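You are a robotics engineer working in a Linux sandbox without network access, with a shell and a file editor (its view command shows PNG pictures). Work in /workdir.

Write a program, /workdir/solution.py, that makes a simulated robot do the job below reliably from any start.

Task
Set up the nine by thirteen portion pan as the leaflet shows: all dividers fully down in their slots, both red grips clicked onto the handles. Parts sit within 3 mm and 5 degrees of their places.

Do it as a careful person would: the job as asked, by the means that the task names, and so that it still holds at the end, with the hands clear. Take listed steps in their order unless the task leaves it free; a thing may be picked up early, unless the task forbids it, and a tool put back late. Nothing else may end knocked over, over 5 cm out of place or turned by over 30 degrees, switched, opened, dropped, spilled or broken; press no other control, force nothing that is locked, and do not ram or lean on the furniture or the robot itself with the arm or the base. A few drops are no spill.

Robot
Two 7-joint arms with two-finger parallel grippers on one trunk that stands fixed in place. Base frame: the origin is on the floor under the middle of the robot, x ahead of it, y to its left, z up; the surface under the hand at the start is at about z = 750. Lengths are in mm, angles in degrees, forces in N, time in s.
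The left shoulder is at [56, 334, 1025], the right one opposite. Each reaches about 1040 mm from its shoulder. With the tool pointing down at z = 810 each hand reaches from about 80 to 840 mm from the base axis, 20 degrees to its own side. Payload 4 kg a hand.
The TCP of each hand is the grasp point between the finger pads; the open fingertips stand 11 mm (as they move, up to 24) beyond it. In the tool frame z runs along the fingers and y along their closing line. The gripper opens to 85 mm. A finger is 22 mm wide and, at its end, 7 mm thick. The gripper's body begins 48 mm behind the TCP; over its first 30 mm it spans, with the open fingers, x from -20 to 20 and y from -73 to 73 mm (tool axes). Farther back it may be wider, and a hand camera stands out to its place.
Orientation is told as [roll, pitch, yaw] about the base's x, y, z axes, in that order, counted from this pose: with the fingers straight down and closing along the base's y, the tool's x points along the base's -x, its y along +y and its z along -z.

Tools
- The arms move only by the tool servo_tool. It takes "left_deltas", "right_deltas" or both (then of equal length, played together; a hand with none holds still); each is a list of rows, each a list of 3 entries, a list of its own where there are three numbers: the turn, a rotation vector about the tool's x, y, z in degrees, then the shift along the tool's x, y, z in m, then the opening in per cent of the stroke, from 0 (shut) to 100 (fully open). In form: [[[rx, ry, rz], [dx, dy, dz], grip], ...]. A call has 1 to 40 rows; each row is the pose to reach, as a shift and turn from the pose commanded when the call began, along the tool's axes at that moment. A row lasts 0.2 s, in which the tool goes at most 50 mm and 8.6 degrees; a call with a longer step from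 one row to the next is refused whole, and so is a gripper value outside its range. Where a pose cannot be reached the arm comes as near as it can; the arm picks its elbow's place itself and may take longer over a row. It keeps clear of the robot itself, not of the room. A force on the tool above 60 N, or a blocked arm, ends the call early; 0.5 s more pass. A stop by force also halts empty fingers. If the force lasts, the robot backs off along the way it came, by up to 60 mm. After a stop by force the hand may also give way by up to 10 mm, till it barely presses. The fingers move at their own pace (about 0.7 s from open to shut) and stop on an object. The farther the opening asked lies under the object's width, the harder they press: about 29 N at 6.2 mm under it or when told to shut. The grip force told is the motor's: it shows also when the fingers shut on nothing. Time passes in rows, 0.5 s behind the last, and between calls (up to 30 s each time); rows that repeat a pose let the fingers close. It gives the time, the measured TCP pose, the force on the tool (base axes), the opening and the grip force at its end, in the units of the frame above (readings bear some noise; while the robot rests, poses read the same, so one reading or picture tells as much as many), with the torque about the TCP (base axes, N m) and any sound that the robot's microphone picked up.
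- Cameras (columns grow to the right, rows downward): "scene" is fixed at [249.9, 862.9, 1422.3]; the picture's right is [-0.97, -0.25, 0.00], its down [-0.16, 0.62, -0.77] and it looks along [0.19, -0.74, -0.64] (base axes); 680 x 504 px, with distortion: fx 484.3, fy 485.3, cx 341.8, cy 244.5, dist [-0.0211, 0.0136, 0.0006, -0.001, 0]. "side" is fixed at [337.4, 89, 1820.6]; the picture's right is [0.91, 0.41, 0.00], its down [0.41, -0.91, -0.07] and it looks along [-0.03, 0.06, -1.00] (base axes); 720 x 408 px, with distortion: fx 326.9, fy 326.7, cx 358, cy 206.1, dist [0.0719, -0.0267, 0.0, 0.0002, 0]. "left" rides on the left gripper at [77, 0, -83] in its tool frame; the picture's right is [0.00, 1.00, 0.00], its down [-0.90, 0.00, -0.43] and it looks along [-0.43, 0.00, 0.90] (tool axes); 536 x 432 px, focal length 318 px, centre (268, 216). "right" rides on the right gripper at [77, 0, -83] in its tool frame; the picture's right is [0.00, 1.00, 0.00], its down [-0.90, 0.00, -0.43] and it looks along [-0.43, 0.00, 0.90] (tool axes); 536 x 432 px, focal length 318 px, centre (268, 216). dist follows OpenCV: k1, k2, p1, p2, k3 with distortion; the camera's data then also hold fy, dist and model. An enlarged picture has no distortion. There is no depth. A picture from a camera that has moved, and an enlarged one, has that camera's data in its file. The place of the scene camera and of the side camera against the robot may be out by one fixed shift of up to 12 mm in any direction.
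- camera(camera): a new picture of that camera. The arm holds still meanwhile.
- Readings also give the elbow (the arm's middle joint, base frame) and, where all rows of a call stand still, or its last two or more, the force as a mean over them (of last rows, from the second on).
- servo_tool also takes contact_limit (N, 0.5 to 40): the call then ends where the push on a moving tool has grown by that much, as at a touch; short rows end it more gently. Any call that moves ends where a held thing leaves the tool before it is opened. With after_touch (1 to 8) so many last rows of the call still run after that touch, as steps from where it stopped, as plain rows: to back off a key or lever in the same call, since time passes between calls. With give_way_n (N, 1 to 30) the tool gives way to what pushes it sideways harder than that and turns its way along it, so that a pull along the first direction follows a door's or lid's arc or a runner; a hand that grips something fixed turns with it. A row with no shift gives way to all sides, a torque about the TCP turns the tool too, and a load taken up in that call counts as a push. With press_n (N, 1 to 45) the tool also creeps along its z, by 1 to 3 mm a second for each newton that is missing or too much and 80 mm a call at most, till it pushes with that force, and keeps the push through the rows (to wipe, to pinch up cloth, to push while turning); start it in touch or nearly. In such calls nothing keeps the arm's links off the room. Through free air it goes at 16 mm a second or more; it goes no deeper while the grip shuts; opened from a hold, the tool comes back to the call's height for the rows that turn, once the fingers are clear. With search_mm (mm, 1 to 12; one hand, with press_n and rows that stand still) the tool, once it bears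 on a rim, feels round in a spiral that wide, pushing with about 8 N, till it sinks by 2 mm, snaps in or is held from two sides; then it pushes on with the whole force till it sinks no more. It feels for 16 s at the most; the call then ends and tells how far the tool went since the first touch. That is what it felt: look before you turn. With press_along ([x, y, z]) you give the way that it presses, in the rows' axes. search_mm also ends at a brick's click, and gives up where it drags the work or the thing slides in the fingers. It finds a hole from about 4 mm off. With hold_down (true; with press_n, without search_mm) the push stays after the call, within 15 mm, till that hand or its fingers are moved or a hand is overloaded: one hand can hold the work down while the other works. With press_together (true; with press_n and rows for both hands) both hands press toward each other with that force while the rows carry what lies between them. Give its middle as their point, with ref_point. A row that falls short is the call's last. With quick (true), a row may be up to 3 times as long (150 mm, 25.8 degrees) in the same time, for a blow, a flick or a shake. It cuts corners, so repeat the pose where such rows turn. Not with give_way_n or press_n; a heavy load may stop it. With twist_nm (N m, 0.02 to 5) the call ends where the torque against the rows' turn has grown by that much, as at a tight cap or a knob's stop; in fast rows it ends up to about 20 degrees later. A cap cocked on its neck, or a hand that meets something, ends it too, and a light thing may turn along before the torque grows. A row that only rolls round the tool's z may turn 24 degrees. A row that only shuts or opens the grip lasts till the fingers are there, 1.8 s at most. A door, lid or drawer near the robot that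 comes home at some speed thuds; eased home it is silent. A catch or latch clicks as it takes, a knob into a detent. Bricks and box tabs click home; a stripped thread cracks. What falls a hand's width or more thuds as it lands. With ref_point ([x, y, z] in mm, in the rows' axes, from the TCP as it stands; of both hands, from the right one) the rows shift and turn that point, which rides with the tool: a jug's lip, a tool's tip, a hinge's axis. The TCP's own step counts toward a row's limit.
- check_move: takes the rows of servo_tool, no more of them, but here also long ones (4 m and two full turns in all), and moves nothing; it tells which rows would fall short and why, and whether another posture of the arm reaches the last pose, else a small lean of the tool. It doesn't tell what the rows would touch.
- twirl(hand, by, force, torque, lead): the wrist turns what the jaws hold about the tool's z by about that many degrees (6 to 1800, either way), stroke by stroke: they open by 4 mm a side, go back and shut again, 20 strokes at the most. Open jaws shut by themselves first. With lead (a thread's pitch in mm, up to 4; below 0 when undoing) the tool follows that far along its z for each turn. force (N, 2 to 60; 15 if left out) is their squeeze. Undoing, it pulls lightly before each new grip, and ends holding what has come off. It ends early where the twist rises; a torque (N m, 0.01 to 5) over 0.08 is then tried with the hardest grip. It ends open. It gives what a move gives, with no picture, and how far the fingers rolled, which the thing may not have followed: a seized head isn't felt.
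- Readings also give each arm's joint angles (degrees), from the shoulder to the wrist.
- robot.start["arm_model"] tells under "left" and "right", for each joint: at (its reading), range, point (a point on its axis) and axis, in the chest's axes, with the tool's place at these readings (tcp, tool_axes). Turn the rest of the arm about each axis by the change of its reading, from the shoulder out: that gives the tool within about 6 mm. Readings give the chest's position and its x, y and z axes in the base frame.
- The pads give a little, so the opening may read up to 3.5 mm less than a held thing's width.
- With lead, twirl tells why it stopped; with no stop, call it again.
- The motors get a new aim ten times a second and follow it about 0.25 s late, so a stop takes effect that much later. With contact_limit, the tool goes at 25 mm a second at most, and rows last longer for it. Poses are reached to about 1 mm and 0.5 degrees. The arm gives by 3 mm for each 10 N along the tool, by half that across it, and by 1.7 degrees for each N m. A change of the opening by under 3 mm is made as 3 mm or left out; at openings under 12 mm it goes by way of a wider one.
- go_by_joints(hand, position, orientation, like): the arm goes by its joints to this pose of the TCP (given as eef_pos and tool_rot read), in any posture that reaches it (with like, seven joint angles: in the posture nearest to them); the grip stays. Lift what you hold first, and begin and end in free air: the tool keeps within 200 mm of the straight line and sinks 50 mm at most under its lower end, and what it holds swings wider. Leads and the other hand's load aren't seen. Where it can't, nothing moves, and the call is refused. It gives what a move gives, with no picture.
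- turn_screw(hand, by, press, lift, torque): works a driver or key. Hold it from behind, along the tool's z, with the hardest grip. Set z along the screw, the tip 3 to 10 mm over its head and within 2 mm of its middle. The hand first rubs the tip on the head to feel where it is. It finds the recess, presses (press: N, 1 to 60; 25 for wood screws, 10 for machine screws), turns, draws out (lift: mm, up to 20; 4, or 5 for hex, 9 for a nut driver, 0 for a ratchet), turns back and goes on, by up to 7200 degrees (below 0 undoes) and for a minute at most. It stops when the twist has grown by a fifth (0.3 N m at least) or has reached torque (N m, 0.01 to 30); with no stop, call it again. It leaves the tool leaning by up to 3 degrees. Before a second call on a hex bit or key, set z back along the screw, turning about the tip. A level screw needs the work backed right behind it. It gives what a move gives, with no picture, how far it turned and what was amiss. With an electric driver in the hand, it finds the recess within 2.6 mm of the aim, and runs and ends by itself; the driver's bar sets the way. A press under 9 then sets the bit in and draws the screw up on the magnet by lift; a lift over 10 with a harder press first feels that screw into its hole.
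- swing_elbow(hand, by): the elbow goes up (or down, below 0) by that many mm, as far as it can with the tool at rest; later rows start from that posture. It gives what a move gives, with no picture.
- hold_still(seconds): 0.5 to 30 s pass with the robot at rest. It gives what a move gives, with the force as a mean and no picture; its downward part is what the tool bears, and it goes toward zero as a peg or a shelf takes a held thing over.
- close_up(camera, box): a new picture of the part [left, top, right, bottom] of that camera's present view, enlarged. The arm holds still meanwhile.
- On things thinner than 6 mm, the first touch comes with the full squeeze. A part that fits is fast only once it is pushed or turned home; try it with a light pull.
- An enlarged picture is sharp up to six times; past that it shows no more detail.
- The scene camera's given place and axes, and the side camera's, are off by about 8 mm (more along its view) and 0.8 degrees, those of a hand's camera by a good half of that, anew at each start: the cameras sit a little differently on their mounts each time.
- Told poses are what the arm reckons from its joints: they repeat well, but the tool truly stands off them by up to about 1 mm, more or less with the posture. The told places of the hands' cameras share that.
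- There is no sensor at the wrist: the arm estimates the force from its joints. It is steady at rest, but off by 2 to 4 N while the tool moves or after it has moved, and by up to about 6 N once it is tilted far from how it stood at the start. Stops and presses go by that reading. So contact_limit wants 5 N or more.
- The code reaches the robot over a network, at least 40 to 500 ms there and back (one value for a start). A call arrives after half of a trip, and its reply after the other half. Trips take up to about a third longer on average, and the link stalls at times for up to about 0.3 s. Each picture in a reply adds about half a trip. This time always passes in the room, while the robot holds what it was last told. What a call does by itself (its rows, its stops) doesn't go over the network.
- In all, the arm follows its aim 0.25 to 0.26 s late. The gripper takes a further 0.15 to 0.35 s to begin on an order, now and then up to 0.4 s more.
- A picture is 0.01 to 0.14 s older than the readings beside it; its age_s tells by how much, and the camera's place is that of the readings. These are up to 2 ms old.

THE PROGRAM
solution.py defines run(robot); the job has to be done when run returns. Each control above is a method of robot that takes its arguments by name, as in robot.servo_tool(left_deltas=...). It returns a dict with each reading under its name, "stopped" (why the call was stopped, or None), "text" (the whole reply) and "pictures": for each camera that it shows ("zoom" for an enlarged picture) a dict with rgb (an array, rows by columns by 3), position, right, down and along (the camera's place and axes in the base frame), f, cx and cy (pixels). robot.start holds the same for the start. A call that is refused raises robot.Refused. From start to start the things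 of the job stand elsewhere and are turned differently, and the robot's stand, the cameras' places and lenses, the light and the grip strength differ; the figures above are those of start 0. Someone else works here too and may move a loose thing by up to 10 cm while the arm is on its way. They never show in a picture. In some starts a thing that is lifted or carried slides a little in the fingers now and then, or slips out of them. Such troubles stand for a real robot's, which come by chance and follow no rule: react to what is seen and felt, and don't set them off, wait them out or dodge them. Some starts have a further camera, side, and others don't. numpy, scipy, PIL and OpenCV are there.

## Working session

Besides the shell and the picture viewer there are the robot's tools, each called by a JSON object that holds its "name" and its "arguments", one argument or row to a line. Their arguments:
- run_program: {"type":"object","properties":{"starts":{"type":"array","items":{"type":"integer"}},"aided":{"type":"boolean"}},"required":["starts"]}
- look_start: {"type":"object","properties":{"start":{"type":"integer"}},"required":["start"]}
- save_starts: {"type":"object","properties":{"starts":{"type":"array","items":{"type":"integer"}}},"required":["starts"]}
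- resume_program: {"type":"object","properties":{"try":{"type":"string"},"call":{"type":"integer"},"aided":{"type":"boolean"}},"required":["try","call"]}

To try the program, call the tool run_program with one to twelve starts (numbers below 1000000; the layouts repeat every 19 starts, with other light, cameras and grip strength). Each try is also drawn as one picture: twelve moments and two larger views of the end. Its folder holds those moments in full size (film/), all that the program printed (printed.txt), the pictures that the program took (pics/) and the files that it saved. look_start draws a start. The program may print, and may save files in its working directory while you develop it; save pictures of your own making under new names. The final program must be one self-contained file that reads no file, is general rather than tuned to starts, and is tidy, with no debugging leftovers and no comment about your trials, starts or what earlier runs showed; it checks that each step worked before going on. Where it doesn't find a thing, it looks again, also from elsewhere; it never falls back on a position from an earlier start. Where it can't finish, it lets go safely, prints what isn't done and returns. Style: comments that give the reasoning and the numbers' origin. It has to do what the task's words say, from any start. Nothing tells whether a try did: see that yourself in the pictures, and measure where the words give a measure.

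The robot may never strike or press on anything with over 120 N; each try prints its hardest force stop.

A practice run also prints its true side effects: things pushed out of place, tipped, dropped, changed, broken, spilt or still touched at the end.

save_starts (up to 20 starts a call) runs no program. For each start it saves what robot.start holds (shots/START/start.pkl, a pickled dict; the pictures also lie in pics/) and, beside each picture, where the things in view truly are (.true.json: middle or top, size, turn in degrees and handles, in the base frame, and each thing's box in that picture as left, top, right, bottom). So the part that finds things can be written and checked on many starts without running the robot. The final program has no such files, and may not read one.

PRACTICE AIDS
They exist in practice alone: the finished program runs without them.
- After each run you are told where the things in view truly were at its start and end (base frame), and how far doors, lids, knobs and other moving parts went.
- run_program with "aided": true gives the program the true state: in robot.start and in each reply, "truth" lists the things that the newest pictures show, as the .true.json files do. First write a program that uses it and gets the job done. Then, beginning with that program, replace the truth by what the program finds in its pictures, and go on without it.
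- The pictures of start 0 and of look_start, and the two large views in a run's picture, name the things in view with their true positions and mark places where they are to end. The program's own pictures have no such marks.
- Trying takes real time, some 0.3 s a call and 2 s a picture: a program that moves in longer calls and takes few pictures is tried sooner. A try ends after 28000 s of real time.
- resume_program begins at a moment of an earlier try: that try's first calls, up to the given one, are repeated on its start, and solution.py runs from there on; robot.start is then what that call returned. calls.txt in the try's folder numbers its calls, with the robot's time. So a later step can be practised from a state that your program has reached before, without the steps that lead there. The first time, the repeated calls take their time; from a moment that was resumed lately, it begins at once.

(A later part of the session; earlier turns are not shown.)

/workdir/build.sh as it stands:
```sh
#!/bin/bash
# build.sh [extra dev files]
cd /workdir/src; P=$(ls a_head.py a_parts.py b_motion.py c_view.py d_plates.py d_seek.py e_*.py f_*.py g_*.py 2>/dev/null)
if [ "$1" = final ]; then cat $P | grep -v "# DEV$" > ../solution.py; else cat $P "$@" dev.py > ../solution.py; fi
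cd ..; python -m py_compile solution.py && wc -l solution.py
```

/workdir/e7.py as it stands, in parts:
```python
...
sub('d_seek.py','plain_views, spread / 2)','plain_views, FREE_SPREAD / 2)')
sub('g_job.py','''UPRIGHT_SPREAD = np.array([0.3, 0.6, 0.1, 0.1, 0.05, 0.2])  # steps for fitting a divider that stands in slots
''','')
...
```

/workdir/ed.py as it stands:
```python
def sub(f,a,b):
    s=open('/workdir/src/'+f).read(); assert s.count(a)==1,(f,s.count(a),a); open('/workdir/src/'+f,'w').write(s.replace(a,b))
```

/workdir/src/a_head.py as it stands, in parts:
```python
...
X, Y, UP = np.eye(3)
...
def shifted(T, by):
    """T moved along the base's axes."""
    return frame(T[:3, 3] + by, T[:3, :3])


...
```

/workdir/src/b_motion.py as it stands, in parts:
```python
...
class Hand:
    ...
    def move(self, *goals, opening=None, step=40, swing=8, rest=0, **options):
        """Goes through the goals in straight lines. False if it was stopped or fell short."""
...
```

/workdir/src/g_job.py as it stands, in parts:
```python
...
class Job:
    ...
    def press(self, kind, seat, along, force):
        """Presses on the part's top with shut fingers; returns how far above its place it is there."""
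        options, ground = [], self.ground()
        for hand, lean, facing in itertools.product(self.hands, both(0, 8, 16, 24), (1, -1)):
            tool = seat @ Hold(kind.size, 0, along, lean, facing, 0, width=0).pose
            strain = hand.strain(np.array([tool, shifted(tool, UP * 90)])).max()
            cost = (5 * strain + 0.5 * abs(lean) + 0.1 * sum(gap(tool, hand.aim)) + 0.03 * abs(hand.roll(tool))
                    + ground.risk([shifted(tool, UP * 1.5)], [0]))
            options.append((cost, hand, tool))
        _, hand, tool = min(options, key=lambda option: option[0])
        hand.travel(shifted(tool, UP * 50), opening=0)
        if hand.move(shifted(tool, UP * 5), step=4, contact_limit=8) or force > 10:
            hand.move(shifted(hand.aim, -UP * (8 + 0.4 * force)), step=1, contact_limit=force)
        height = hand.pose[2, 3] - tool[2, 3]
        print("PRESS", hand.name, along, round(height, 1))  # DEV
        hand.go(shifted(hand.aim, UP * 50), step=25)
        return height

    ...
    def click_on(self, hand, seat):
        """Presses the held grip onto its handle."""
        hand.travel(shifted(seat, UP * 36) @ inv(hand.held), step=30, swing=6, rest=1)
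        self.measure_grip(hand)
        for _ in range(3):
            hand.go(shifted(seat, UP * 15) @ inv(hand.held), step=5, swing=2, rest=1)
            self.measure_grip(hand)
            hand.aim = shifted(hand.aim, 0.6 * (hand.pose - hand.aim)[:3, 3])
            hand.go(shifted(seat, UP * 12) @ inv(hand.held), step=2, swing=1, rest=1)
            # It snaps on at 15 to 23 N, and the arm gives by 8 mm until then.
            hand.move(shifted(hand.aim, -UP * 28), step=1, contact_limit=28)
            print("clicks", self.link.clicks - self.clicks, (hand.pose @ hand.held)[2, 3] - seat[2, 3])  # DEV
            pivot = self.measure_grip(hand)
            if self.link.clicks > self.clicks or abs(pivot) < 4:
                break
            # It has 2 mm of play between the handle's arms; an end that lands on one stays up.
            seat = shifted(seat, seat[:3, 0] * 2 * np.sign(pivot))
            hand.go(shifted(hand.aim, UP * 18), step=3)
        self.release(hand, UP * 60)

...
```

{"name": "run_program", "arguments": {
  "starts": [200,201,202,203,204,205,206,207,208,209]
}}

```text
start 200: the program ran to its end; ended at 1067 s after 448 calls; force stops 0; side effects: none; picture: runs/020_start200/film.png
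truly, at the start (base frame, mm): portion pan middle [502.0, 185.0, 789.0], turned -90.0 degrees; long divider middle [450.0, 517.0, 793.0], turned 0.0 degrees; long divider middle [450.0, 477.0, 793.0], turned 0.0 degrees; long divider middle [450.0, 437.0, 793.0], turned 0.0 degrees; short divider middle [395.0, -66.0, 793.0], turned 0.0 degrees; short divider middle [395.0, -96.0, 793.0], turned 0.0 degrees; short divider middle [395.0, -126.0, 793.0], turned 0.0 degrees; short divider middle [395.0, -156.0, 793.0], turned 0.0 degrees; short divider middle [395.0, -186.0, 793.0], turned 0.0 degrees; short divider middle [396.0, -216.0, 793.0], turned 0.0 degrees; silicone grip middle [306.0, 319.0, 771.0], turned 73.0 degrees; silicone grip middle [311.0, 119.0, 771.0], turned -79.0 degrees; long divider holder middle [450.0, 477.0, 773.0], turned -90.0 degrees; beech pastry board middle [452.0, 162.0, 756.0], turned -90.0 degrees; short divider holder middle [395.0, -141.0, 773.0], turned -90.0 degrees; pan leaflet middle [790.0, 163.0, 883.0], turned -98.0 degrees
truly, at the end (base frame, mm): portion pan middle [502.0, 185.0, 789.0], turned -90.0 degrees; long divider middle [445.0, 184.0, 789.0], turned -90.0 degrees; long divider middle [503.0, 185.0, 789.0], turned -90.0 degrees; long divider middle [560.0, 185.0, 789.0], turned -90.0 degrees; short divider middle [502.0, 303.0, 789.0], turned 0.0 degrees; short divider middle [502.0, 255.0, 789.0], turned 0.0 degrees; short divider middle [503.0, 209.0, 789.0], turned 0.0 degrees; short divider middle [502.0, 161.0, 789.0], turned 0.0 degrees; short divider middle [502.0, 114.0, 789.0], turned 0.0 degrees; short divider middle [503.0, 67.0, 789.0], turned 0.0 degrees; silicone grip middle [501.0, 385.0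, 812.0], turned 90.0 degrees; silicone grip middle [503.0, -15.0, 812.0], turned -90.0 degrees; long divider holder middle [450.0, 477.0, 773.0], turned -90.0 degrees; plastic measure middle [510.0, -534.0, 753.0], turned 178.0 degrees; plastic measure middle [670.0, -642.0, 753.0], turned -5.0 degrees; plastic measure middle [690.0, -511.0, 752.0], turned 10.0 degrees
a short divider slipped out of the left hand; trying again
All nine dividers are down in their slots and both grips have clicked on.

start 201: the program ran to its end; ended at 1020 s after 430 calls; force stops 0; side effects: none; picture: runs/020_start201/film.png
truly, at the start (base frame, mm): portion pan middle [501.0, 137.0, 789.0], turned -90.0 degrees; long divider middle [450.0, 470.0, 793.0], turned 0.0 degrees; long divider middle [450.0, 430.0, 793.0], turned 0.0 degrees; long divider middle [450.0, 390.0, 793.0], turned 0.0 degrees; short divider middle [393.0, -113.0, 793.0], turned 0.0 degrees; short divider middle [393.0, -143.0, 793.0], turned 0.0 degrees; short divider middle [394.0, -173.0, 793.0], turned 0.0 degrees; short divider middle [394.0, -203.0, 793.0], turned 0.0 degrees; short divider middle [394.0, -233.0, 793.0], turned 0.0 degrees; short divider middle [394.0, -263.0, 793.0], turned 0.0 degrees; silicone grip middle [318.0, 270.0, 771.0], turned 163.0 degrees; silicone grip middle [338.0, 6.0, 771.0], turned 167.0 degrees; short divider holder middle [394.0, -188.0, 773.0], turned -90.0 degrees; long divider holder middle [450.0, 430.0, 773.0], turned -90.0 degrees; beech pastry board middle [451.0, 115.0, 756.0], turned -90.0 degrees; pan leaflet middle [772.0, 157.0, 883.0], turned -94.0 degrees
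truly, at the end (base frame, mm): portion pan middle [502.0, 137.0, 789.0], turned -90.0 degrees; long divider middle [445.0, 137.0, 789.0], turned -90.0 degrees; long divider middle [502.0, 137.0, 789.0], turned -90.0 degrees; long divider middle [560.0, 137.0, 789.0], turned -90.0 degrees; short divider middle [503.0, 255.0, 789.0], turned 0.0 degrees; short divider middle [503.0, 209.0, 789.0], turned 0.0 degrees; short divider middle [502.0, 161.0, 789.0], turned 0.0 degrees; short divider middle [502.0, 114.0, 789.0], turned 0.0 degrees; short divider middle [502.0, 67.0, 789.0], turned 0.0 degrees; short divider middle [503.0, 19.0, 789.0], turned 0.0 degrees; silicone grip middle [502.0, 337.0, 812.0], turned 90.0 degrees; silicone grip middle [502.0, -63.0, 812.0], turned 90.0 degrees; plastic measure middle [510.0, -634.0, 753.0], turned 178.0 degrees; long divider holder middle [451.0, 430.0, 773.0], turned -90.0 degrees; plastic measure middle [690.0, -610.0, 752.0], turned 10.0 degrees; plastic measure middle [670.0, -742.0, 753.0], turned -5.0 degrees
All nine dividers are down in their slots and both grips have clicked on.

start 202: the program ran to its end; ended at 1203 s after 474 calls; force stops 0; side effects: none; picture: runs/020_start202/film.png
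truly, at the start (base frame, mm): portion pan middle [499.0, 212.0, 789.0], turned -90.0 degrees; long divider middle [451.0, 545.0, 793.0], turned 0.0 degrees; long divider middle [451.0, 505.0, 793.0], turned 0.0 degrees; long divider middle [450.0, 465.0, 793.0], turned 0.0 degrees; short divider middle [389.0, -37.0, 793.0], turned 0.0 degrees; short divider middle [389.0, -67.0, 793.0], turned 0.0 degrees; short divider middle [389.0, -97.0, 793.0], turned 0.0 degrees; short divider middle [389.0, -127.0, 793.0], turned 0.0 degrees; short divider middle [388.0, -157.0, 793.0], turned 0.0 degrees; short divider middle [388.0, -187.0, 793.0], turned 0.0 degrees; silicone grip middle [311.0, 333.0, 771.0], turned -59.0 degrees; silicone grip middle [313.0, 106.0, 771.0], turned 0.0 degrees; short divider holder middle [389.0, -112.0, 773.0], turned -90.0 degrees; beech pastry board middle [449.0, 190.0, 756.0], turned -90.0 degrees; long divider holder middle [451.0, 505.0, 773.0], turned -90.0 degrees; pan leaflet middle [769.0, 152.0, 883.0], turned -89.0 degrees
truly, at the end (base frame, mm): portion pan middle [499.0, 212.0, 789.0], turned -90.0 degrees; long divider middle [442.0, 212.0, 789.0], turned -90.0 degrees; long divider middle [499.0, 212.0, 789.0], turned -90.0 degrees; long divider middle [557.0, 211.0, 789.0], turned -90.0 degrees; short divider middle [500.0, 329.0, 789.0], turned 0.0 degrees; short divider middle [500.0, 282.0, 789.0], turned 0.0 degrees; short divider middle [499.0, 236.0, 789.0], turned 0.0 degrees; short divider middle [499.0, 188.0, 789.0], turned 0.0 degrees; short divider middle [499.0, 141.0, 789.0], turned 0.0 degrees; short divider middle [499.0, 93.0, 789.0], turned 0.0 degrees; silicone grip middle [501.0, 412.0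, 812.0], turned -90.0 degrees; silicone grip middle [498.0, 12.0, 812.0], turned 89.0 degrees; long divider holder middle [451.0, 503.0, 773.0], turned -91.0 degrees; plastic measure middle [510.0, -584.0, 753.0], turned 178.0 degrees; plastic measure middle [670.0, -692.0, 753.0], turned -5.0 degrees
a long divider slipped out of the left hand; trying again
a short divider slipped out of the right hand; trying again
All nine dividers are down in their slots and both grips have clicked on.

start 203: the program ran to its end; ended at 922 s after 462 calls; force stops 0; side effects: none; picture: runs/020_start203/film.png
truly, at the start (base frame, mm): portion pan middle [645.0, 143.0, 789.0], turned -90.0 degrees; long divider middle [595.0, 476.0, 793.0], turned 0.0 degrees; long divider middle [595.0, 436.0, 793.0], turned 0.0 degrees; long divider middle [595.0, 396.0, 793.0], turned 0.0 degrees; short divider middle [537.0, -107.0, 793.0], turned 0.0 degrees; short divider middle [537.0, -137.0, 793.0], turned 0.0 degrees; short divider middle [537.0, -167.0, 793.0], turned 0.0 degrees; short divider middle [537.0, -197.0, 793.0], turned 0.0 degrees; short divider middle [537.0, -227.0, 793.0], turned 0.0 degrees; short divider middle [537.0, -257.0, 793.0], turned 0.0 degrees; silicone grip middle [472.0, 221.0, 771.0], turned 141.0 degrees; silicone grip middle [435.0, 101.0, 771.0], turned 1.0 degrees; short divider holder middle [537.0, -182.0, 773.0], turned -90.0 degrees; beech pastry board middle [595.0, 121.0, 756.0], turned -90.0 degrees; long divider holder middle [595.0, 436.0, 773.0], turned -90.0 degrees
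truly, at the end (base frame, mm): portion pan middle [646.0, 143.0, 789.0], turned -90.0 degrees; long divider middle [589.0, 143.0, 789.0], turned -90.0 degrees; long divider middle [647.0, 143.0, 789.0], turned -90.0 degrees; long divider middle [704.0, 143.0, 789.0], turned -90.0 degrees; short divider middle [647.0, 261.0, 789.0], turned 0.0 degrees; short divider middle [647.0, 214.0, 789.0], turned 0.0 degrees; short divider middle [647.0, 166.0, 789.0], turned 0.0 degrees; short divider middle [647.0, 119.0, 789.0], turned 0.0 degrees; short divider middle [646.0, 73.0, 789.0], turned 0.0 degrees; short divider middle [647.0, 24.0, 789.0], turned 0.0 degrees; silicone grip middle [646.0, 343.0, 812.0], turned 90.0 degrees; silicone grip middle [647.0, -57.0, 812.0], turned 90.0 degrees; long divider holder middle [595.0, 436.0, 773.0], turned -90.0 degrees; plastic measure middle [660.0, -584.0, 753.0], turned 178.0 degrees
the grip is not home in its place; trying again
All nine dividers are down in their slots and both grips have clicked on.

start 204: the program ran to its end; ended at 993 s after 418 calls; force stops 0; side effects: none; picture: runs/020_start204/film.png
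truly, at the start (base frame, mm): portion pan middle [595.0, 194.0, 789.0], turned -90.0 degrees; long divider middle [543.0, 527.0, 793.0], turned 0.0 degrees; long divider middle [543.0, 487.0, 793.0], turned 0.0 degrees; long divider middle [543.0, 447.0, 793.0], turned 0.0 degrees; short divider middle [490.0, -57.0, 793.0], turned 0.0 degrees; short divider middle [490.0, -87.0, 793.0], turned 0.0 degrees; short divider middle [490.0, -117.0, 793.0], turned 0.0 degrees; short divider middle [490.0, -147.0, 793.0], turned 0.0 degrees; short divider middle [490.0, -177.0, 793.0], turned 0.0 degrees; short divider middle [491.0, -207.0, 793.0], turned 0.0 degrees; silicone grip middle [410.0, 256.0, 771.0], turned 0.0 degrees; silicone grip middle [394.0, 8.0, 771.0], turned 121.0 degrees; short divider holder middle [490.0, -132.0, 773.0], turned -90.0 degrees; long divider holder middle [543.0, 487.0, 773.0], turned -90.0 degrees; beech pastry board middle [546.0, 172.0, 756.0], turned -90.0 degrees
truly, at the end (base frame, mm): portion pan middle [597.0, 195.0, 789.0], turned -90.0 degrees; long divider middle [540.0, 194.0, 789.0], turned -90.0 degrees; long divider middle [597.0, 195.0, 789.0], turned -90.0 degrees; long divider middle [654.0, 195.0, 789.0], turned -90.0 degrees; short divider middle [596.0, 313.0, 789.0], turned 0.0 degrees; short divider middle [596.0, 265.0, 789.0], turned 0.0 degrees; short divider middle [597.0, 218.0, 789.0], turned 0.0 degrees; short divider middle [598.0, 172.0, 789.0], turned 0.0 degrees; short divider middle [597.0, 124.0, 789.0], turned 0.0 degrees; short divider middle [598.0, 77.0, 789.0], turned 0.0 degrees; silicone grip middle [595.0, 395.0, 812.0], turned 91.0 degrees; silicone grip middle [598.0, -5.0,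 812.0], turned 91.0 degrees; long divider holder middle [543.0, 487.0, 773.0], turned -89.0 degrees; plastic measure middle [610.0, -584.0, 753.0], turned 178.0 degrees
All nine dividers are down in their slots and both grips have clicked on.

start 205: the program ran to its end; ended at 962 s after 448 calls; force stops 0; side effects: none; picture: runs/020_start205/film.png
truly, at the start (base frame, mm): portion pan middle [454.0, 71.0, 789.0], turned -91.0 degrees; long divider middle [407.0, 405.0, 793.0], turned -1.0 degrees; long divider middle [407.0, 365.0, 793.0], turned -1.0 degrees; long divider middle [406.0, 325.0, 793.0], turned -1.0 degrees; short divider middle [343.0, -178.0, 793.0], turned -1.0 degrees; short divider middle [343.0, -208.0, 793.0], turned -1.0 degrees; short divider middle [343.0, -238.0, 793.0], turned -1.0 degrees; short divider middle [342.0, -268.0, 793.0], turned -1.0 degrees; short divider middle [342.0, -298.0, 793.0], turned -1.0 degrees; short divider middle [342.0, -328.0, 793.0], turned -1.0 degrees; silicone grip middle [277.0, 96.0, 771.0], turned -109.0 degrees; silicone grip middle [247.0, -60.0, 771.0], turned 60.0 degrees; pan leaflet middle [749.0, 83.0, 883.0], turned -83.0 degrees; beech pastry board middle [403.0, 50.0, 756.0], turned -91.0 degrees; long divider holder middle [407.0, 365.0, 773.0], turned -91.0 degrees; short divider holder middle [342.0, -253.0, 773.0], turned -91.0 degrees
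truly, at the end (base frame, mm): portion pan middle [454.0, 71.0, 789.0], turned -90.0 degrees; long divider middle [397.0, 72.0, 789.0], turned -90.0 degrees; long divider middle [454.0, 71.0, 789.0], turned -90.0 degrees; long divider middle [511.0, 71.0, 789.0], turned -90.0 degrees; short divider middle [456.0, 189.0, 789.0], turned 0.0 degrees; short divider middle [455.0, 142.0, 789.0], turned 0.0 degrees; short divider middle [455.0, 95.0, 789.0], turned 0.0 degrees; short divider middle [454.0, 48.0, 789.0], turned 0.0 degrees; short divider middle [454.0, 1.0, 789.0], turned 0.0 degrees; short divider middle [453.0, -46.0, 789.0], turned 0.0 degrees; silicone grip middle [456.0, 271.0, 812.0], turned -91.0 degrees; silicone grip middle [453.0, -129.0, 812.0], turned 90.0 degrees; plastic measure middle [460.0, -634.0, 753.0], turned 178.0 degrees; plastic measure middle [640.0, -610.0, 752.0], turned 10.0 degrees; long divider holder middle [407.0, 365.0, 773.0], turned -91.0 degrees; plastic measure middle [620.0, -742.0, 753.0], turned -5.0 degrees
a long divider slipped out of the left hand; trying again
All nine dividers are down in their slots and both grips have clicked on.

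start 206: the program ran to its end; ended at 989 s after 488 calls; force stops 0; side effects: none; picture: runs/020_start206/film.png
truly, at the start (base frame, mm): portion pan middle [645.0, -20.0, 789.0], turned -89.0 degrees; long divider middle [592.0, 313.0, 793.0], turned 1.0 degrees; long divider middle [592.0, 273.0, 793.0], turned 1.0 degrees; long divider middle [593.0, 233.0, 793.0], turned 1.0 degrees; short divider middle [540.0, -271.0, 793.0], turned 1.0 degrees; short divider middle [540.0, -301.0, 793.0], turned 1.0 degrees; short divider middle [541.0, -331.0, 793.0], turned 1.0 degrees; short divider middle [541.0, -361.0, 793.0], turned 1.0 degrees; short divider middle [541.0, -391.0, 793.0], turned 1.0 degrees; short divider middle [542.0, -421.0, 793.0], turned 1.0 degrees; silicone grip middle [455.0, 75.0, 771.0], turned -123.0 degrees; silicone grip middle [437.0, -85.0, 771.0], turned 152.0 degrees; short divider holder middle [541.0, -346.0, 773.0], turned -89.0 degrees; long divider holder middle [592.0, 273.0, 773.0], turned -89.0 degrees; beech pastry board middle [596.0, -42.0, 756.0], turned -89.0 degrees
truly, at the end (base frame, mm): portion pan middle [646.0, -20.0, 789.0], turned -89.0 degrees; long divider middle [589.0, -20.0, 789.0], turned -89.0 degrees; long divider middle [646.0, -20.0, 789.0], turned -89.0 degrees; long divider middle [703.0, -19.0, 789.0], turned -89.0 degrees; short divider middle [645.0, 98.0, 789.0], turned 1.0 degrees; short divider middle [645.0, 51.0, 789.0], turned 1.0 degrees; short divider middle [646.0, 4.0, 789.0], turned 1.0 degrees; short divider middle [647.0, -44.0, 789.0], turned 1.0 degrees; short divider middle [647.0, -90.0, 789.0], turned 1.0 degrees; short divider middle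 [648.0, -138.0, 789.0], turned 1.0 degrees; silicone grip middle [644.0, 180.0, 812.0], turned -89.0 degrees; silicone grip middle [648.0, -220.0, 812.0], turned 91.0 degrees; short divider holder middle [541.0, -346.0, 773.0], turned -89.0 degrees; plastic measure middle [660.0, -684.0, 753.0], turned 178.0 degrees
a long divider slipped out of the left hand; trying again
a long divider slipped out of the left hand; trying again
a short divider slipped out of the right hand; trying again
All nine dividers are down in their slots and both grips have clicked on.

start 207: the program ran to its end; ended at 858 s after 410 calls; force stops 0; side effects: none; picture: runs/020_start207/film.png
truly, at the start (base frame, mm): portion pan middle [595.0, 93.0, 789.0], turned -90.0 degrees; long divider middle [545.0, 426.0, 793.0], turned 0.0 degrees; long divider middle [545.0, 386.0, 793.0], turned 0.0 degrees; long divider middle [545.0, 346.0, 793.0], turned 0.0 degrees; short divider middle [487.0, -157.0, 793.0], turned 0.0 degrees; short divider middle [487.0, -187.0, 793.0], turned 0.0 degrees; short divider middle [487.0, -217.0, 793.0], turned 0.0 degrees; short divider middle [487.0, -247.0, 793.0], turned 0.0 degrees; short divider middle [487.0, -277.0, 793.0], turned 0.0 degrees; short divider middle [487.0, -307.0, 793.0], turned 0.0 degrees; silicone grip middle [409.0, 116.0, 771.0], turned -90.0 degrees; silicone grip middle [407.0, -64.0, 771.0], turned -37.0 degrees; short divider holder middle [487.0, -232.0, 773.0], turned -90.0 degrees; long divider holder middle [545.0, 386.0, 773.0], turned -90.0 degrees; beech pastry board middle [545.0, 71.0, 756.0], turned -90.0 degrees; pan leaflet middle [850.0, 116.0, 883.0], turned -92.0 degrees
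truly, at the end (base frame, mm): portion pan middle [596.0, 93.0, 789.0], turned -90.0 degrees; long divider middle [539.0, 93.0, 789.0], turned -90.0 degrees; long divider middle [596.0, 93.0, 789.0], turned -90.0 degrees; long divider middle [653.0, 93.0, 789.0], turned -90.0 degrees; short divider middle [595.0, 211.0, 789.0], turned 0.0 degrees; short divider middle [596.0, 164.0, 789.0], turned 0.0 degrees; short divider middle [596.0, 116.0, 789.0], turned 0.0 degrees; short divider middle [596.0, 70.0, 789.0], turned 0.0 degrees; short divider middle [595.0, 23.0, 789.0], turned 0.0 degrees; short divider middle [596.0, -24.0, 789.0], turned 0.0 degrees; silicone grip middle [595.0, 293.0, 812.0], turned -90.0 degrees; silicone grip middle [596.0, -107.0, 812.0], turned -90.0 degrees; plastic measure middle [610.0, -634.0, 753.0], turned 178.0 degrees; long divider holder middle [545.0, 386.0, 773.0], turned -90.0 degrees
All nine dividers are down in their slots and both grips have clicked on.

start 208: the program ran to its end; ended at 1132 s after 523 calls; force stops 0; side effects: none; picture: runs/020_start208/film.png
truly, at the start (base frame, mm): portion pan middle [507.0, 190.0, 789.0], turned -90.0 degrees; long divider middle [457.0, 523.0, 793.0], turned 0.0 degrees; long divider middle [457.0, 483.0, 793.0], turned 0.0 degrees; long divider middle [457.0, 443.0, 793.0], turned 0.0 degrees; short divider middle [399.0, -60.0, 793.0], turned 0.0 degrees; short divider middle [399.0, -90.0, 793.0], turned 0.0 degrees; short divider middle [399.0, -120.0, 793.0], turned 0.0 degrees; short divider middle [399.0, -150.0, 793.0], turned 0.0 degrees; short divider middle [399.0, -180.0, 793.0], turned 0.0 degrees; short divider middle [399.0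, -210.0, 793.0], turned 0.0 degrees; silicone grip middle [306.0, 273.0, 771.0], turned 127.0 degrees; silicone grip middle [314.0, 134.0, 771.0], turned -29.0 degrees; short divider holder middle [399.0, -135.0, 773.0], turned -90.0 degrees; beech pastry board middle [457.0, 168.0, 756.0], turned -90.0 degrees; long divider holder middle [457.0, 483.0, 773.0], turned -90.0 degrees; pan leaflet middle [771.0, 131.0, 883.0], turned -92.0 degrees
truly, at the end (base frame, mm): portion pan middle [508.0, 190.0, 789.0], turned -90.0 degrees; long divider middle [451.0, 190.0, 789.0], turned -90.0 degrees; long divider middle [508.0, 190.0, 789.0], turned 90.0 degrees; long divider middle [565.0, 190.0, 789.0], turned -90.0 degrees; short divider middle [508.0, 307.0, 789.0], turned 0.0 degrees; short divider middle [508.0, 260.0, 789.0], turned 0.0 degrees; short divider middle [508.0, 213.0, 789.0], turned 0.0 degrees; short divider middle [509.0, 166.0, 789.0], turned 0.0 degrees; short divider middle [508.0, 119.0, 789.0], turned 0.0 degrees; short divider middle [509.0, 71.0, 789.0], turned 0.0 degrees; silicone grip middle [508.0, 390.0, 812.0], turned 90.0 degrees; silicone grip middle [508.0, -10.0, 812.0], turned -90.0 degrees; long divider holder middle [457.0, 482.0, 773.0], turned -90.0 degrees; plastic measure middle [510.0, -534.0, 753.0], turned 178.0 degrees; plastic measure middle [670.0, -642.0, 753.0], turned -5.0 degrees; plastic measure middle [690.0, -511.0, 752.0], turned 10.0 degrees
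a long divider slipped out of the left hand; trying again
a short divider slipped out of the right hand; trying again
a short divider slipped out of the right hand; trying again
All nine dividers are down in their slots and both grips have clicked on.

start 209: the program ran to its end; ended at 978 s after 444 calls; force stops 0; side effects: none; picture: runs/020_start209/film.png
truly, at the start (base frame, mm): portion pan middle [448.0, 162.0, 789.0], turned -89.0 degrees; long divider middle [392.0, 494.0, 793.0], turned 1.0 degrees; long divider middle [393.0, 454.0, 793.0], turned 1.0 degrees; long divider middle [394.0, 414.0, 793.0], turned 1.0 degrees; short divider middle [345.0, -90.0, 793.0], turned 1.0 degrees; short divider middle [345.0, -120.0, 793.0], turned 1.0 degrees; short divider middle [346.0, -150.0, 793.0], turned 1.0 degrees; short divider middle [346.0, -180.0, 793.0], turned 1.0 degrees; short divider middle [347.0, -210.0, 793.0], turned 1.0 degrees; short divider middle [347.0, -240.0, 793.0], turned 1.0 degrees; silicone grip middle [260.0, 293.0, 771.0], turned -131.0 degrees; silicone grip middle [250.0, 74.0, 771.0], turned -130.0 degrees; long divider holder middle [393.0, 454.0, 773.0], turned -89.0 degrees; short divider holder middle [346.0, -165.0, 773.0], turned -89.0 degrees; beech pastry board middle [399.0, 139.0, 756.0], turned -89.0 degrees; pan leaflet middle [741.0, 198.0, 883.0], turned -99.0 degrees
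truly, at the end (base frame, mm): portion pan middle [449.0, 162.0, 789.0], turned -89.0 degrees; long divider middle [392.0, 162.0, 789.0], turned -89.0 degrees; long divider middle [449.0, 162.0, 789.0], turned -89.0 degrees; long divider middle [506.0, 163.0, 789.0], turned -89.0 degrees; short divider middle [447.0, 281.0, 789.0], turned 1.0 degrees; short divider middle [448.0, 234.0, 789.0], turned 1.0 degrees; short divider middle [448.0, 186.0, 789.0], turned 1.0 degrees; short divider middle [450.0, 139.0, 789.0], turned 1.0 degrees; short divider middle [450.0, 92.0, 789.0], turned 1.0 degrees; short divider middle [451.0, 45.0, 789.0], turned 1.0 degrees; silicone grip middle [445.0, 362.0, 812.0], turned -89.0 degrees; silicone grip middle [452.0, -38.0, 812.0], turned -89.0 degrees; plastic measure middle [460.0, -584.0, 753.0], turned 178.0 degrees; long divider holder middle [393.0, 456.0, 773.0], turned -89.0 degrees; plastic measure middle [640.0, -561.0, 752.0], turned 10.0 degrees; plastic measure middle [620.0, -692.0, 753.0], turned -5.0 degrees
All nine dividers are down in their slots and both grips have clicked on.
```

```bash
cd /workdir; grep -n -E "SEEN grip|CHECK|in hand|clicks|PICK grip|PRESS.*|again" runs/020_start203/log.txt | tail -32 | cut -c1-170; for d in runs/020_*; do echo $d $(grep -c CAUGHT $d/log.txt) $(grep -c DRAG $d/log.txt) $(grep -c PASS $d/log.txt) $(grep CHECK $d/log.txt | awk '{print $NF}' | tr '\n' ' ') $(grep cpu $d/log.txt); done
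```

```text
335:PRESS left 86.5 -1.3
375:PRESS right -86.5 -0.2
381:PRESS left 86.5 -1.1
421:PRESS right -86.5 -0.1
426:PRESS right 86.5 -0.4
471:PRESS right -86.5 0.3
476:PRESS right 86.5 0.0
493:SEEN grip [-210.9  -40.3    9.6] x [ 0. -1. -0.] z [ 0. -0.  1.] 0.84 
498:PICK grip left [434.6 102.9 771.6] {'roll': 0, 'along': 0, 'lean': 10, 'depth': 16.5, 'skew': 0}
508:in hand [0.1 1.  0. ] [ 0.   0.4 -0.3] 0.96 
511:in hand [0.1 0.2 0.3] [ 0.   0.1 -0. ] 0.98 
514:clicks 0 -1.1885864620711573
516:in hand [ 0.2  0.  -0. ] [ 0.   0.1 -0.1] 0.95 
523:CHECK [ 1.4 -1.4 -1.1] [-1.1 -0.  -0.4] 0.91 
527:PRESS left -25 -1.2
532:PRESS left 0 -0.7
537:PRESS left 25 -0.8
539:the grip is not home in its place; trying again
555:SEEN grip [  -2.2 -199.8   52.5] x [-1. -0. -0.] z [-0.  -0.1  1. ] 0.78 
556:PICK grip right [644.4 -55.  814.5] {'roll': 0, 'along': 0, 'lean': 0, 'depth': 11, 'skew': 0}
566:in hand [ 1.1  0.6 -1.3] [ 0.  -1.5  0. ] 0.92 
569:in hand [ 0.1  0.  -0.2] [0. 0. 0.] 0.93 
572:clicks 1 -1.1808543600177472
574:in hand [-0.1 -0.2 -0. ] [0.  0.1 0.1] 0.9 
581:CHECK [-0.8  0.2  0.9] [-0.1  0.2  0.1] 0.7 
594:SEEN grip [-174.    77.6    8.8] x [0.6 0.8 0. ] z [-0.  0.  1.] 0.87 
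595:PICK grip left [471.5 222.6 770.8] {'roll': 0, 'along': 0, 'lean': 0, 'depth': 16.5, 'skew': 0}
605:in hand [ 1.1  1.2 -0.7] [ 0.   1.2 -0.7] 0.93 
608:in hand [0.1 0.  0.2] [-0.  -0.1 -0. ] 0.95 
611:clicks 1 -1.9138314382147428
613:in hand [-0.2 -0.1  0.2] [-0.   0.4  0. ] 0.94 
620:CHECK [-1.5 -1.4 -0.3] [1.8 0.5 0.3] 0.79 
runs/020_start200 0 0 0 0.85 0.84 cpu 66
runs/020_start201 0 0 0 0.59 0.82 cpu 60
runs/020_start202 0 0 0 0.8 0.87 cpu 79
runs/020_start203 1 0 0 0.91 0.7 0.79 cpu 57
runs/020_start204 1 0 0 0.79 0.74 cpu 54
runs/020_start205 0 0 0 0.62 0.81 cpu 72
runs/020_start206 1 0 0 0.87 0.78 cpu 89
runs/020_start207 0 0 0 0.88 0.8 cpu 54
runs/020_start208 0 0 1 0.89 0.86 cpu 94
runs/020_start209 2 0 0 0.87 0.73 cpu 60
```

View /workdir/runs/020_start208/film.png

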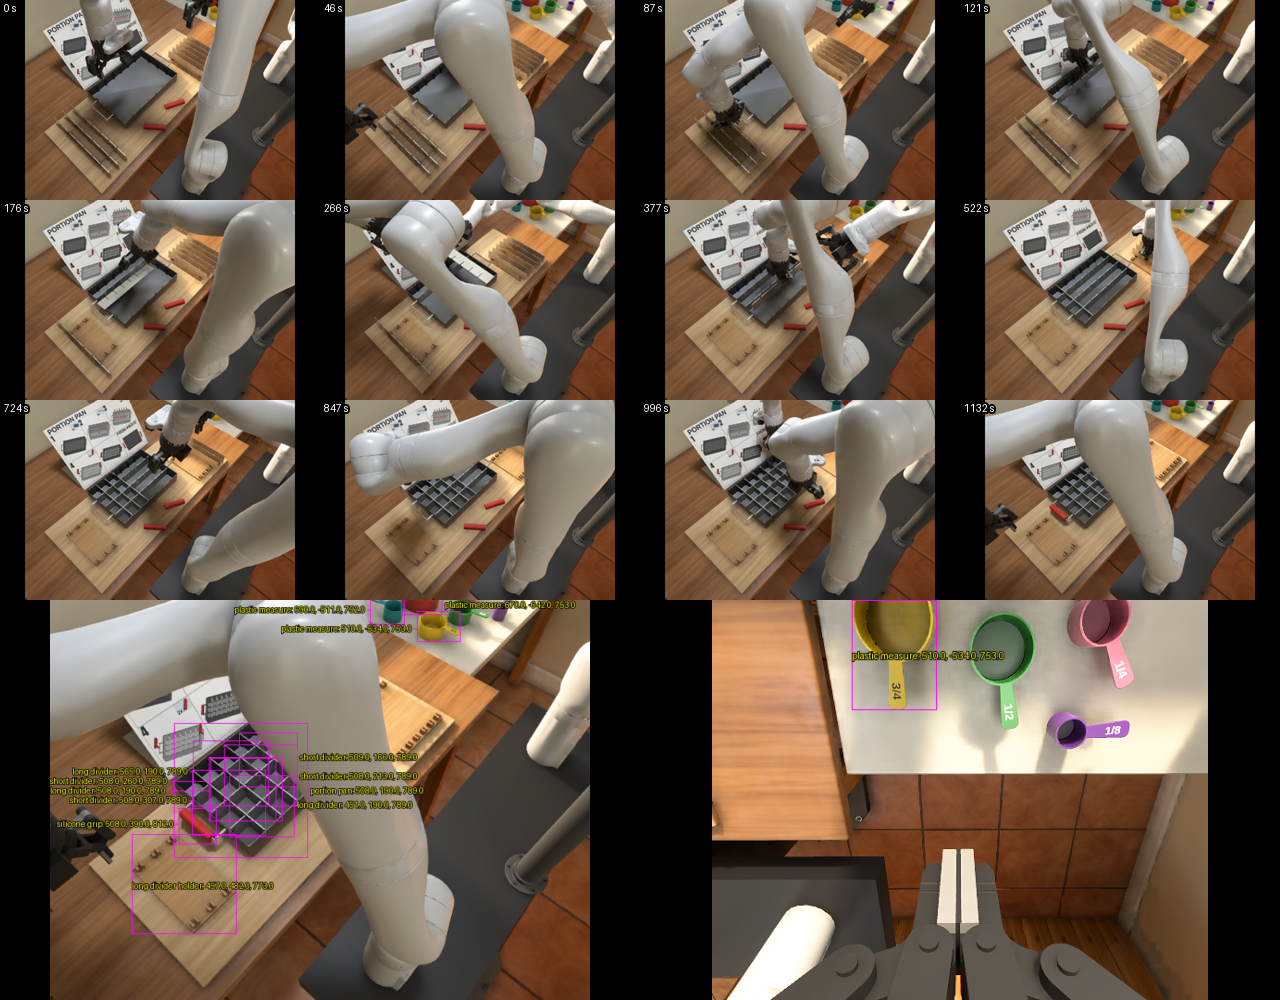

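```bash
cd /workdir && sed -n 505,575p runs/020_start203/log.txt | sed -E 's/ q \[[^]]*\]//' | cut -c1-230 | grep -v rolls; grep -h -B1 "^clicks" runs/020_*/log.txt | grep -v "^--" | sed -E 's/ q \[[^]]*\]//' | cut -c1-200 | paste - - | sed -E 's/ +/ /g' | cut -c1-240
```

```text
   #374 724s l se [436.1 106.  870.9] [ 2  9 91] F [-1  0  2] w 19.4  
   #375 728s l se [639.2 -55.5 867.2] [  0  10 180] F [-1  1  1] w 19.4  
   #376 close_up left [81, 123, 454, 423] 
in hand [0.1 1.  0. ] [ 0.   0.4 -0.3] 0.96 
   #377 730s l se [638.  -56.1 846.2] [  0  10 180] F [0 0 1] w 20.1  
   #378 close_up left [78, 122, 452, 423] 
in hand [0.1 0.2 0.3] [ 0.   0.1 -0. ] 0.98 
   #379 732s l se [638.8 -55.7 842.4] [  0  10 180] F [ 0 -1  1] w 20.1  
   #380 738s l se [640.  -56.3 829.7] [  0  11 180] F [-4  3 20] w 20.1 {'contact_limit': 28} 
clicks 0 -1.1885864620711573
   #381 close_up left [77, 121, 453, 424] 
in hand [ 0.2  0.  -0. ] [ 0.   0.1 -0.1] 0.95 
   #382 740s l se [639.6 -56.2 829.9] [  0  11 180] F [0 0 1] w 33.8  
   #383 741s l se [638.9 -56.1 874.5] [  0  10 180] F [ 0  1 -1] w 33.8  
   #384 744s l se [665.9  27.3 967.8] [ 28   4 155] F [0 0 2] w 85.1  
   #385 close_up left [136, 53, 387, 256] 
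   #386 749s l se [563.3 -28.4 968. ] [-21 -21  31] F [-1  0  2] w 85.1  
   #387 close_up left [157, 49, 397, 242] 
CHECK [ 1.4 -1.4 -1.1] [-1.1 -0.  -0.4] 0.91 
   #388 752s l se [615.  -54.6 896.4] [ 0 -8 -1] F [0 1 2] w 0.0  
   #389 755s l se [615.  -54.7 852. ] [ 0 -8  0] F [-2 -1  3] w 0.0 {'contact_limit': 8} 
   #390 759s l se [615.7 -55.2 845.6] [ 0 -8  0] F [-5  1 20] w 0.0 {'contact_limit': 30} 
PRESS left -25 -1.2
   #391 760s l se [615.2 -54.8 881.6] [ 0 -8  0] F [0 0 2] w 0.0  
   #392 762s l se [640.3 -54.9 897.3] [ 0 -8  0] F [-1  0  0] w 0.0  
   #393 765s l se [640.6 -54.5 851. ] [ 0 -8  0] F [-1 -1  3] w 0.0 {'contact_limit': 8} 
   #394 769s l se [640.8 -55.1 846.1] [ 0 -8  0] F [-5  2 20] w 0.0 {'contact_limit': 30} 
PRESS left 0 -0.7
   #395 770s l se [639.9 -55.8 881.2] [ 0 -8  0] F [-1 -1  2] w 0.0  
   #396 772s l se [661.7 -55.5 899.7] [  0 -16   0] F [-1  1  2] w 0.0  
   #397 775s l se [662.7 -55.2 851.8] [  0 -16   0] F [-1  0  3] w 0.0 {'contact_limit': 8} 
   #398 779s l se [662.9 -55.3 846.8] [  0 -16   0] F [-5  2 18] w 0.0 {'contact_limit': 30} 
PRESS left 25 -0.8
   #399 780s l se [662.2 -54.9 882.7] [  0 -16   0] F [-1  0  2] w 0.0  
the grip is not home in its place; trying again
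   #400 789s l se [ 449.2  524.9 1045.5] [  0   0 175] F [ 0 -1  2] w 0.0  
   #401 790s l se [ 421.9  600.4 1060.5] [  0   0 180] F [ 1 -2  2] w 0.0  
   #402 796s r se [ 580.6  112.1 1032.8] [   0   25 -180] F [0 0 1] w 85.1  
   #403 camera right  
pan moved [ 0.9 -0.4] 0.63
   #404 802s r se [ 417.3 -603.3 1059.7] [  0   0 180] F [0 0 0] w 85.1  
   #405 806s l se [ 475.   144.  1081.1] [  0  15 180] F [-1  2  2] w 85.1  
   #406 camera left  
   #407 811s r se [ 668.5 -131.3  937.6] [-19  -8 179] F [ 0 -1  0] w 85.1  
   #408 close_up right [137, 58, 378, 253] 
   #409 813s r se [607.2 -99.5 940.7] [   0   16 -150] F [-1 -1  0] w 85.1  
   #410 close_up right [139, 48, 400, 258] 
   #411 819s r se [571.9 -99.4 927.1] [ 21 -21 -31] F [1 0 0] w 85.1  
   #412 close_up right [137, 47, 379, 242] 
SEEN grip [  -2.2 -199.8   52.5] x [-1. -0. -0.] z [-0.  -0.1  1. ] 0.78 
PICK grip right [644.4 -55.  814.5] {'roll': 0, 'along': 0, 'lean': 0, 'depth': 11, 'skew': 0}
   #413 830s r se [643.  -64.3 891.5] [  -4    1 -180] F [-1 -1  0] w 33.8  
   #414 close_up right [125, 94, 405, 320] 
last look [-0.4 -0.1 -0. ] 0.81
   #415 831s r se [643.3 -62.6 867.6] [  -4    1 -180] F [0 0 1] w 33.8  
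   #416 833s r se [644.3 -60.3 836.5] [  -4    1 -180] F [0 0 0] w 33.8 {'contact_limit': 7} 
   #417 834s r se [644.4 -60.  837.2] [  -4    1 -180] F [0 2 0] w 20.1  
   #418 837s r se [644.2 -60.1 875.2] [  -4    1 -180] F [0 0 0] w 20.1 {'contact_limit': 20} 
   #419 838s r se [645.7 -59.4 870.6] [   0    0 -180] F [-1  0  0] w 20.1  
   #420 close_up right [96, 120, 439, 397] 
in hand [ 1.1  0.6 -1.3] [ 0.  -1.5  0. ] 0.92 
   #421 840s r se [646.6 -58.9 851.1] [   0    1 -180] F [-1  0  0] w 20.1  
   #422 close_up right [98, 123, 440, 399] 
in hand [ 0.1  0.  -0.2] [0. 0. 0.] 0.93 
   #423 841s r se [646.1 -57.7 849. ] [   0    1 -180] F [ 0 -1  0] w 20.1  
   #424 847s r se [645.7 -58.1 835.8] [  -1    1 -180] F [-10  -3  24] w 20.1 {'contact_limit': 28} ['heard: snap']
clicks 1 -1.1808543600177472
   #425 close_up right [99, 123, 440, 398] 
in hand [-0.1 -0.2 -0. ] [0.  0.1 0.1] 0.9 
   #426 850s r se [645.9 -58.4 836. ] [  -1    1 -180] F [1 0 1] w 33.4  
 #407 961s l se [502.2 -15.1 827.1] [ 0 0 -180] F [-3 5 24] w 20.0 {'contact_limit': 28} ['heard: snap']	clicks 1 -2.3094735250194844
 #440 1050s l se [505.6 384.5 829. ] [ 0 -10 -180] F [-1 0 2] w 20.0 {'contact_limit': 28} ['heard: snap', "stopped in row 28 (left hand): the force on the tool changed by as much as was asked;	clicks 1 -2.1754510439758405
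 #385 908s r se [500.5 -62.7 839.8] [ 0 11 -180] F [-1 -1 0] w 20.2 {'contact_limit': 28} ["stopped in row 26 (right hand): the force on the tool changed by as much as was asked; the commanded 	clicks 0 3.3683090916698575
 #391 920s r se [501.1 -62.8 834.4] [ 0 4 -180] F [-7 -5 26] w 20.2 {'contact_limit': 28} ['heard: snap']	clicks 1 -2.323049688459264
 #421 996s l se [506.8 337.5 829. ] [ 0 -9 -180] F [-6 0 27] w 20.2 {'contact_limit': 28} ['heard: snap']	clicks 1 -2.6619029477618597
 #434 1093s l se [496.6 11.9 829.7] [ 0 0 180] F [-8 6 25] w 20.1 {'contact_limit': 28} ['heard: snap']	clicks 1 -2.684986593538838
 #466 1182s l se [504. 411.8 829.7] [ 0 -10 180] F [-2 -1 2] w 20.1 {'contact_limit': 28} ['heard: snap', "stopped in row 28 (left hand): the force on the tool changed by as much as was asked; th	clicks 1 -1.7947970724286506
 #380 738s l se [640. -56.3 829.7] [ 0 11 180] F [-4 3 20] w 20.1 {'contact_limit': 28} 	clicks 0 -1.1885864620711573
 #424 847s r se [645.7 -58.1 835.8] [ -1 1 -180] F [-10 -3 24] w 20.1 {'contact_limit': 28} ['heard: snap']	clicks 1 -1.1808543600177472
 #453 902s l se [643.8 343.6 828. ] [ 0 1 -179] F [-7 -1 25] w 20.1 {'contact_limit': 28} ['heard: snap']	clicks 1 -1.9138314382147428
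 #374 887s r se [603.4 -5.3 835.8] [ 0 0 -179] F [-7 -6 24] w 20.0 {'contact_limit': 28} 	clicks 0 1.610272503254464
 #380 900s r se [601.4 -5.6 830.2] [ 0 -6 -179] F [-7 -4 18] w 20.0 {'contact_limit': 28} ['heard: snap']	clicks 1 -3.170316980114535
 #410 972s l se [594.4 395.2 828.3] [ 0 0 -179] F [-10 0 25] w 20.0 {'contact_limit': 28} ['heard: snap']	clicks 1 -1.6476697653671408
 #408 860s r se [ 452.4 -128.9 828.7] [ 0 1 179] F [-1 0 1] w 20.1 {'contact_limit': 28} ['heard: snap', "stopped in row 28 (right hand): the force on the tool changed by as much as was asked;	clicks 1 -2.8284849393523928
 #439 934s l se [454.8 271.1 825.9] [ 0 0 180] F [ 1 -2 0] w 20.1 {'contact_limit': 28} ['heard: snap', "stopped in row 28 (left hand): the force on the tool changed by as much as was asked; the	clicks 1 -1.7991118958486823
 #444 897s r se [ 650.6 -219.2 832.7] [ 0 2 -179] F [-8 0 24] w 20.2 {'contact_limit': 28} 	clicks 0 1.9410607500665265
 #450 908s r se [ 649. -219.4 827.6] [ 0 -4 -179] F [-9 1 21] w 20.2 {'contact_limit': 28} ['heard: snap']	clicks 1 -2.6378138031511753
 #479 967s l se [643.1 180.4 829.9] [ 0 0 -179] F [-6 3 4] w 20.2 {'contact_limit': 28} ['heard: snap', "stopped in row 28 (left hand): the force on the tool changed by as much as was asked; 	clicks 1 -1.4070216872559058
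 #365 753s r se [ 598.3 -107. 833.1] [ 0 2 -180] F [-1 0 2] w 20.0 {'contact_limit': 28} ["stopped in row 28 (right hand): the force on the tool changed by as much as was asked; the command	clicks 0 2.3450095759716305
 #371 764s r se [ 598.7 -106.8 827.9] [ 0 -5 -180] F [-5 -2 23] w 20.0 {'contact_limit': 28} ['heard: snap']	clicks 1 -2.3392861805784833
 #400 830s l se [594.5 293.2 828.2] [ 0 0 -180] F [-6 2 23] w 20.0 {'contact_limit': 28} ['heard: snap']	clicks 1 -1.922263696504956
 #478 1035s l se [507.1 -10.6 827.3] [ 0 0 180] F [-6 4 22] w 20.2 {'contact_limit': 28} ['heard: snap']	clicks 1 -3.3761458805917073
 #509 1105s l se [523.6 389.7 834.2] [ 0 -5 -180] F [-1 0 3] w 20.2 {'contact_limit': 28} ["stopped in row 27 (left hand): the force on the tool changed by as much as was asked; the commanded 	clicks 0 2.3615940661898094
 #515 1116s l se [522.8 389.4 826.5] [ 0 -11 -180] F [-7 -2 24] w 20.2 {'contact_limit': 28} ['heard: snap']	clicks 1 -3.104224362334321
 #404 879s l se [451. -37.4 827.2] [ 0 0 -179] F [-2 6 25] w 20.0 {'contact_limit': 28} ['heard: snap']	clicks 1 -1.8010667647311038
 #436 960s l se [450.9 362.5 828.7] [ 0 -24 -179] F [2 0 2] w 20.0 {'contact_limit': 28} ['heard: snap', "stopped in row 27 (left hand): the force on the tool changed by as much as was asked; the	clicks 1 -1.3604778041751615
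```

```bash
cd /workdir && python - <<'EOF'
from ed import sub
sub('g_job.py','''            # It snaps on at 15 to 23 N, and the arm gives by 8 mm until then.
            hand.move(shifted(hand.aim, -UP * 28), step=1, contact_limit=28)''','''            # It snaps on at 15 to 24 N; a stretched arm gives by up to 0.7 mm for each of them.
            hand.move(shifted(hand.aim, -UP * 35), step=1, contact_limit=28)''')
sub('g_job.py','-UP * (8 + 0.4 * force)','-UP * (6 + 0.75 * force)')
EOF
./build.sh
```

```text
2169 solution.py
```

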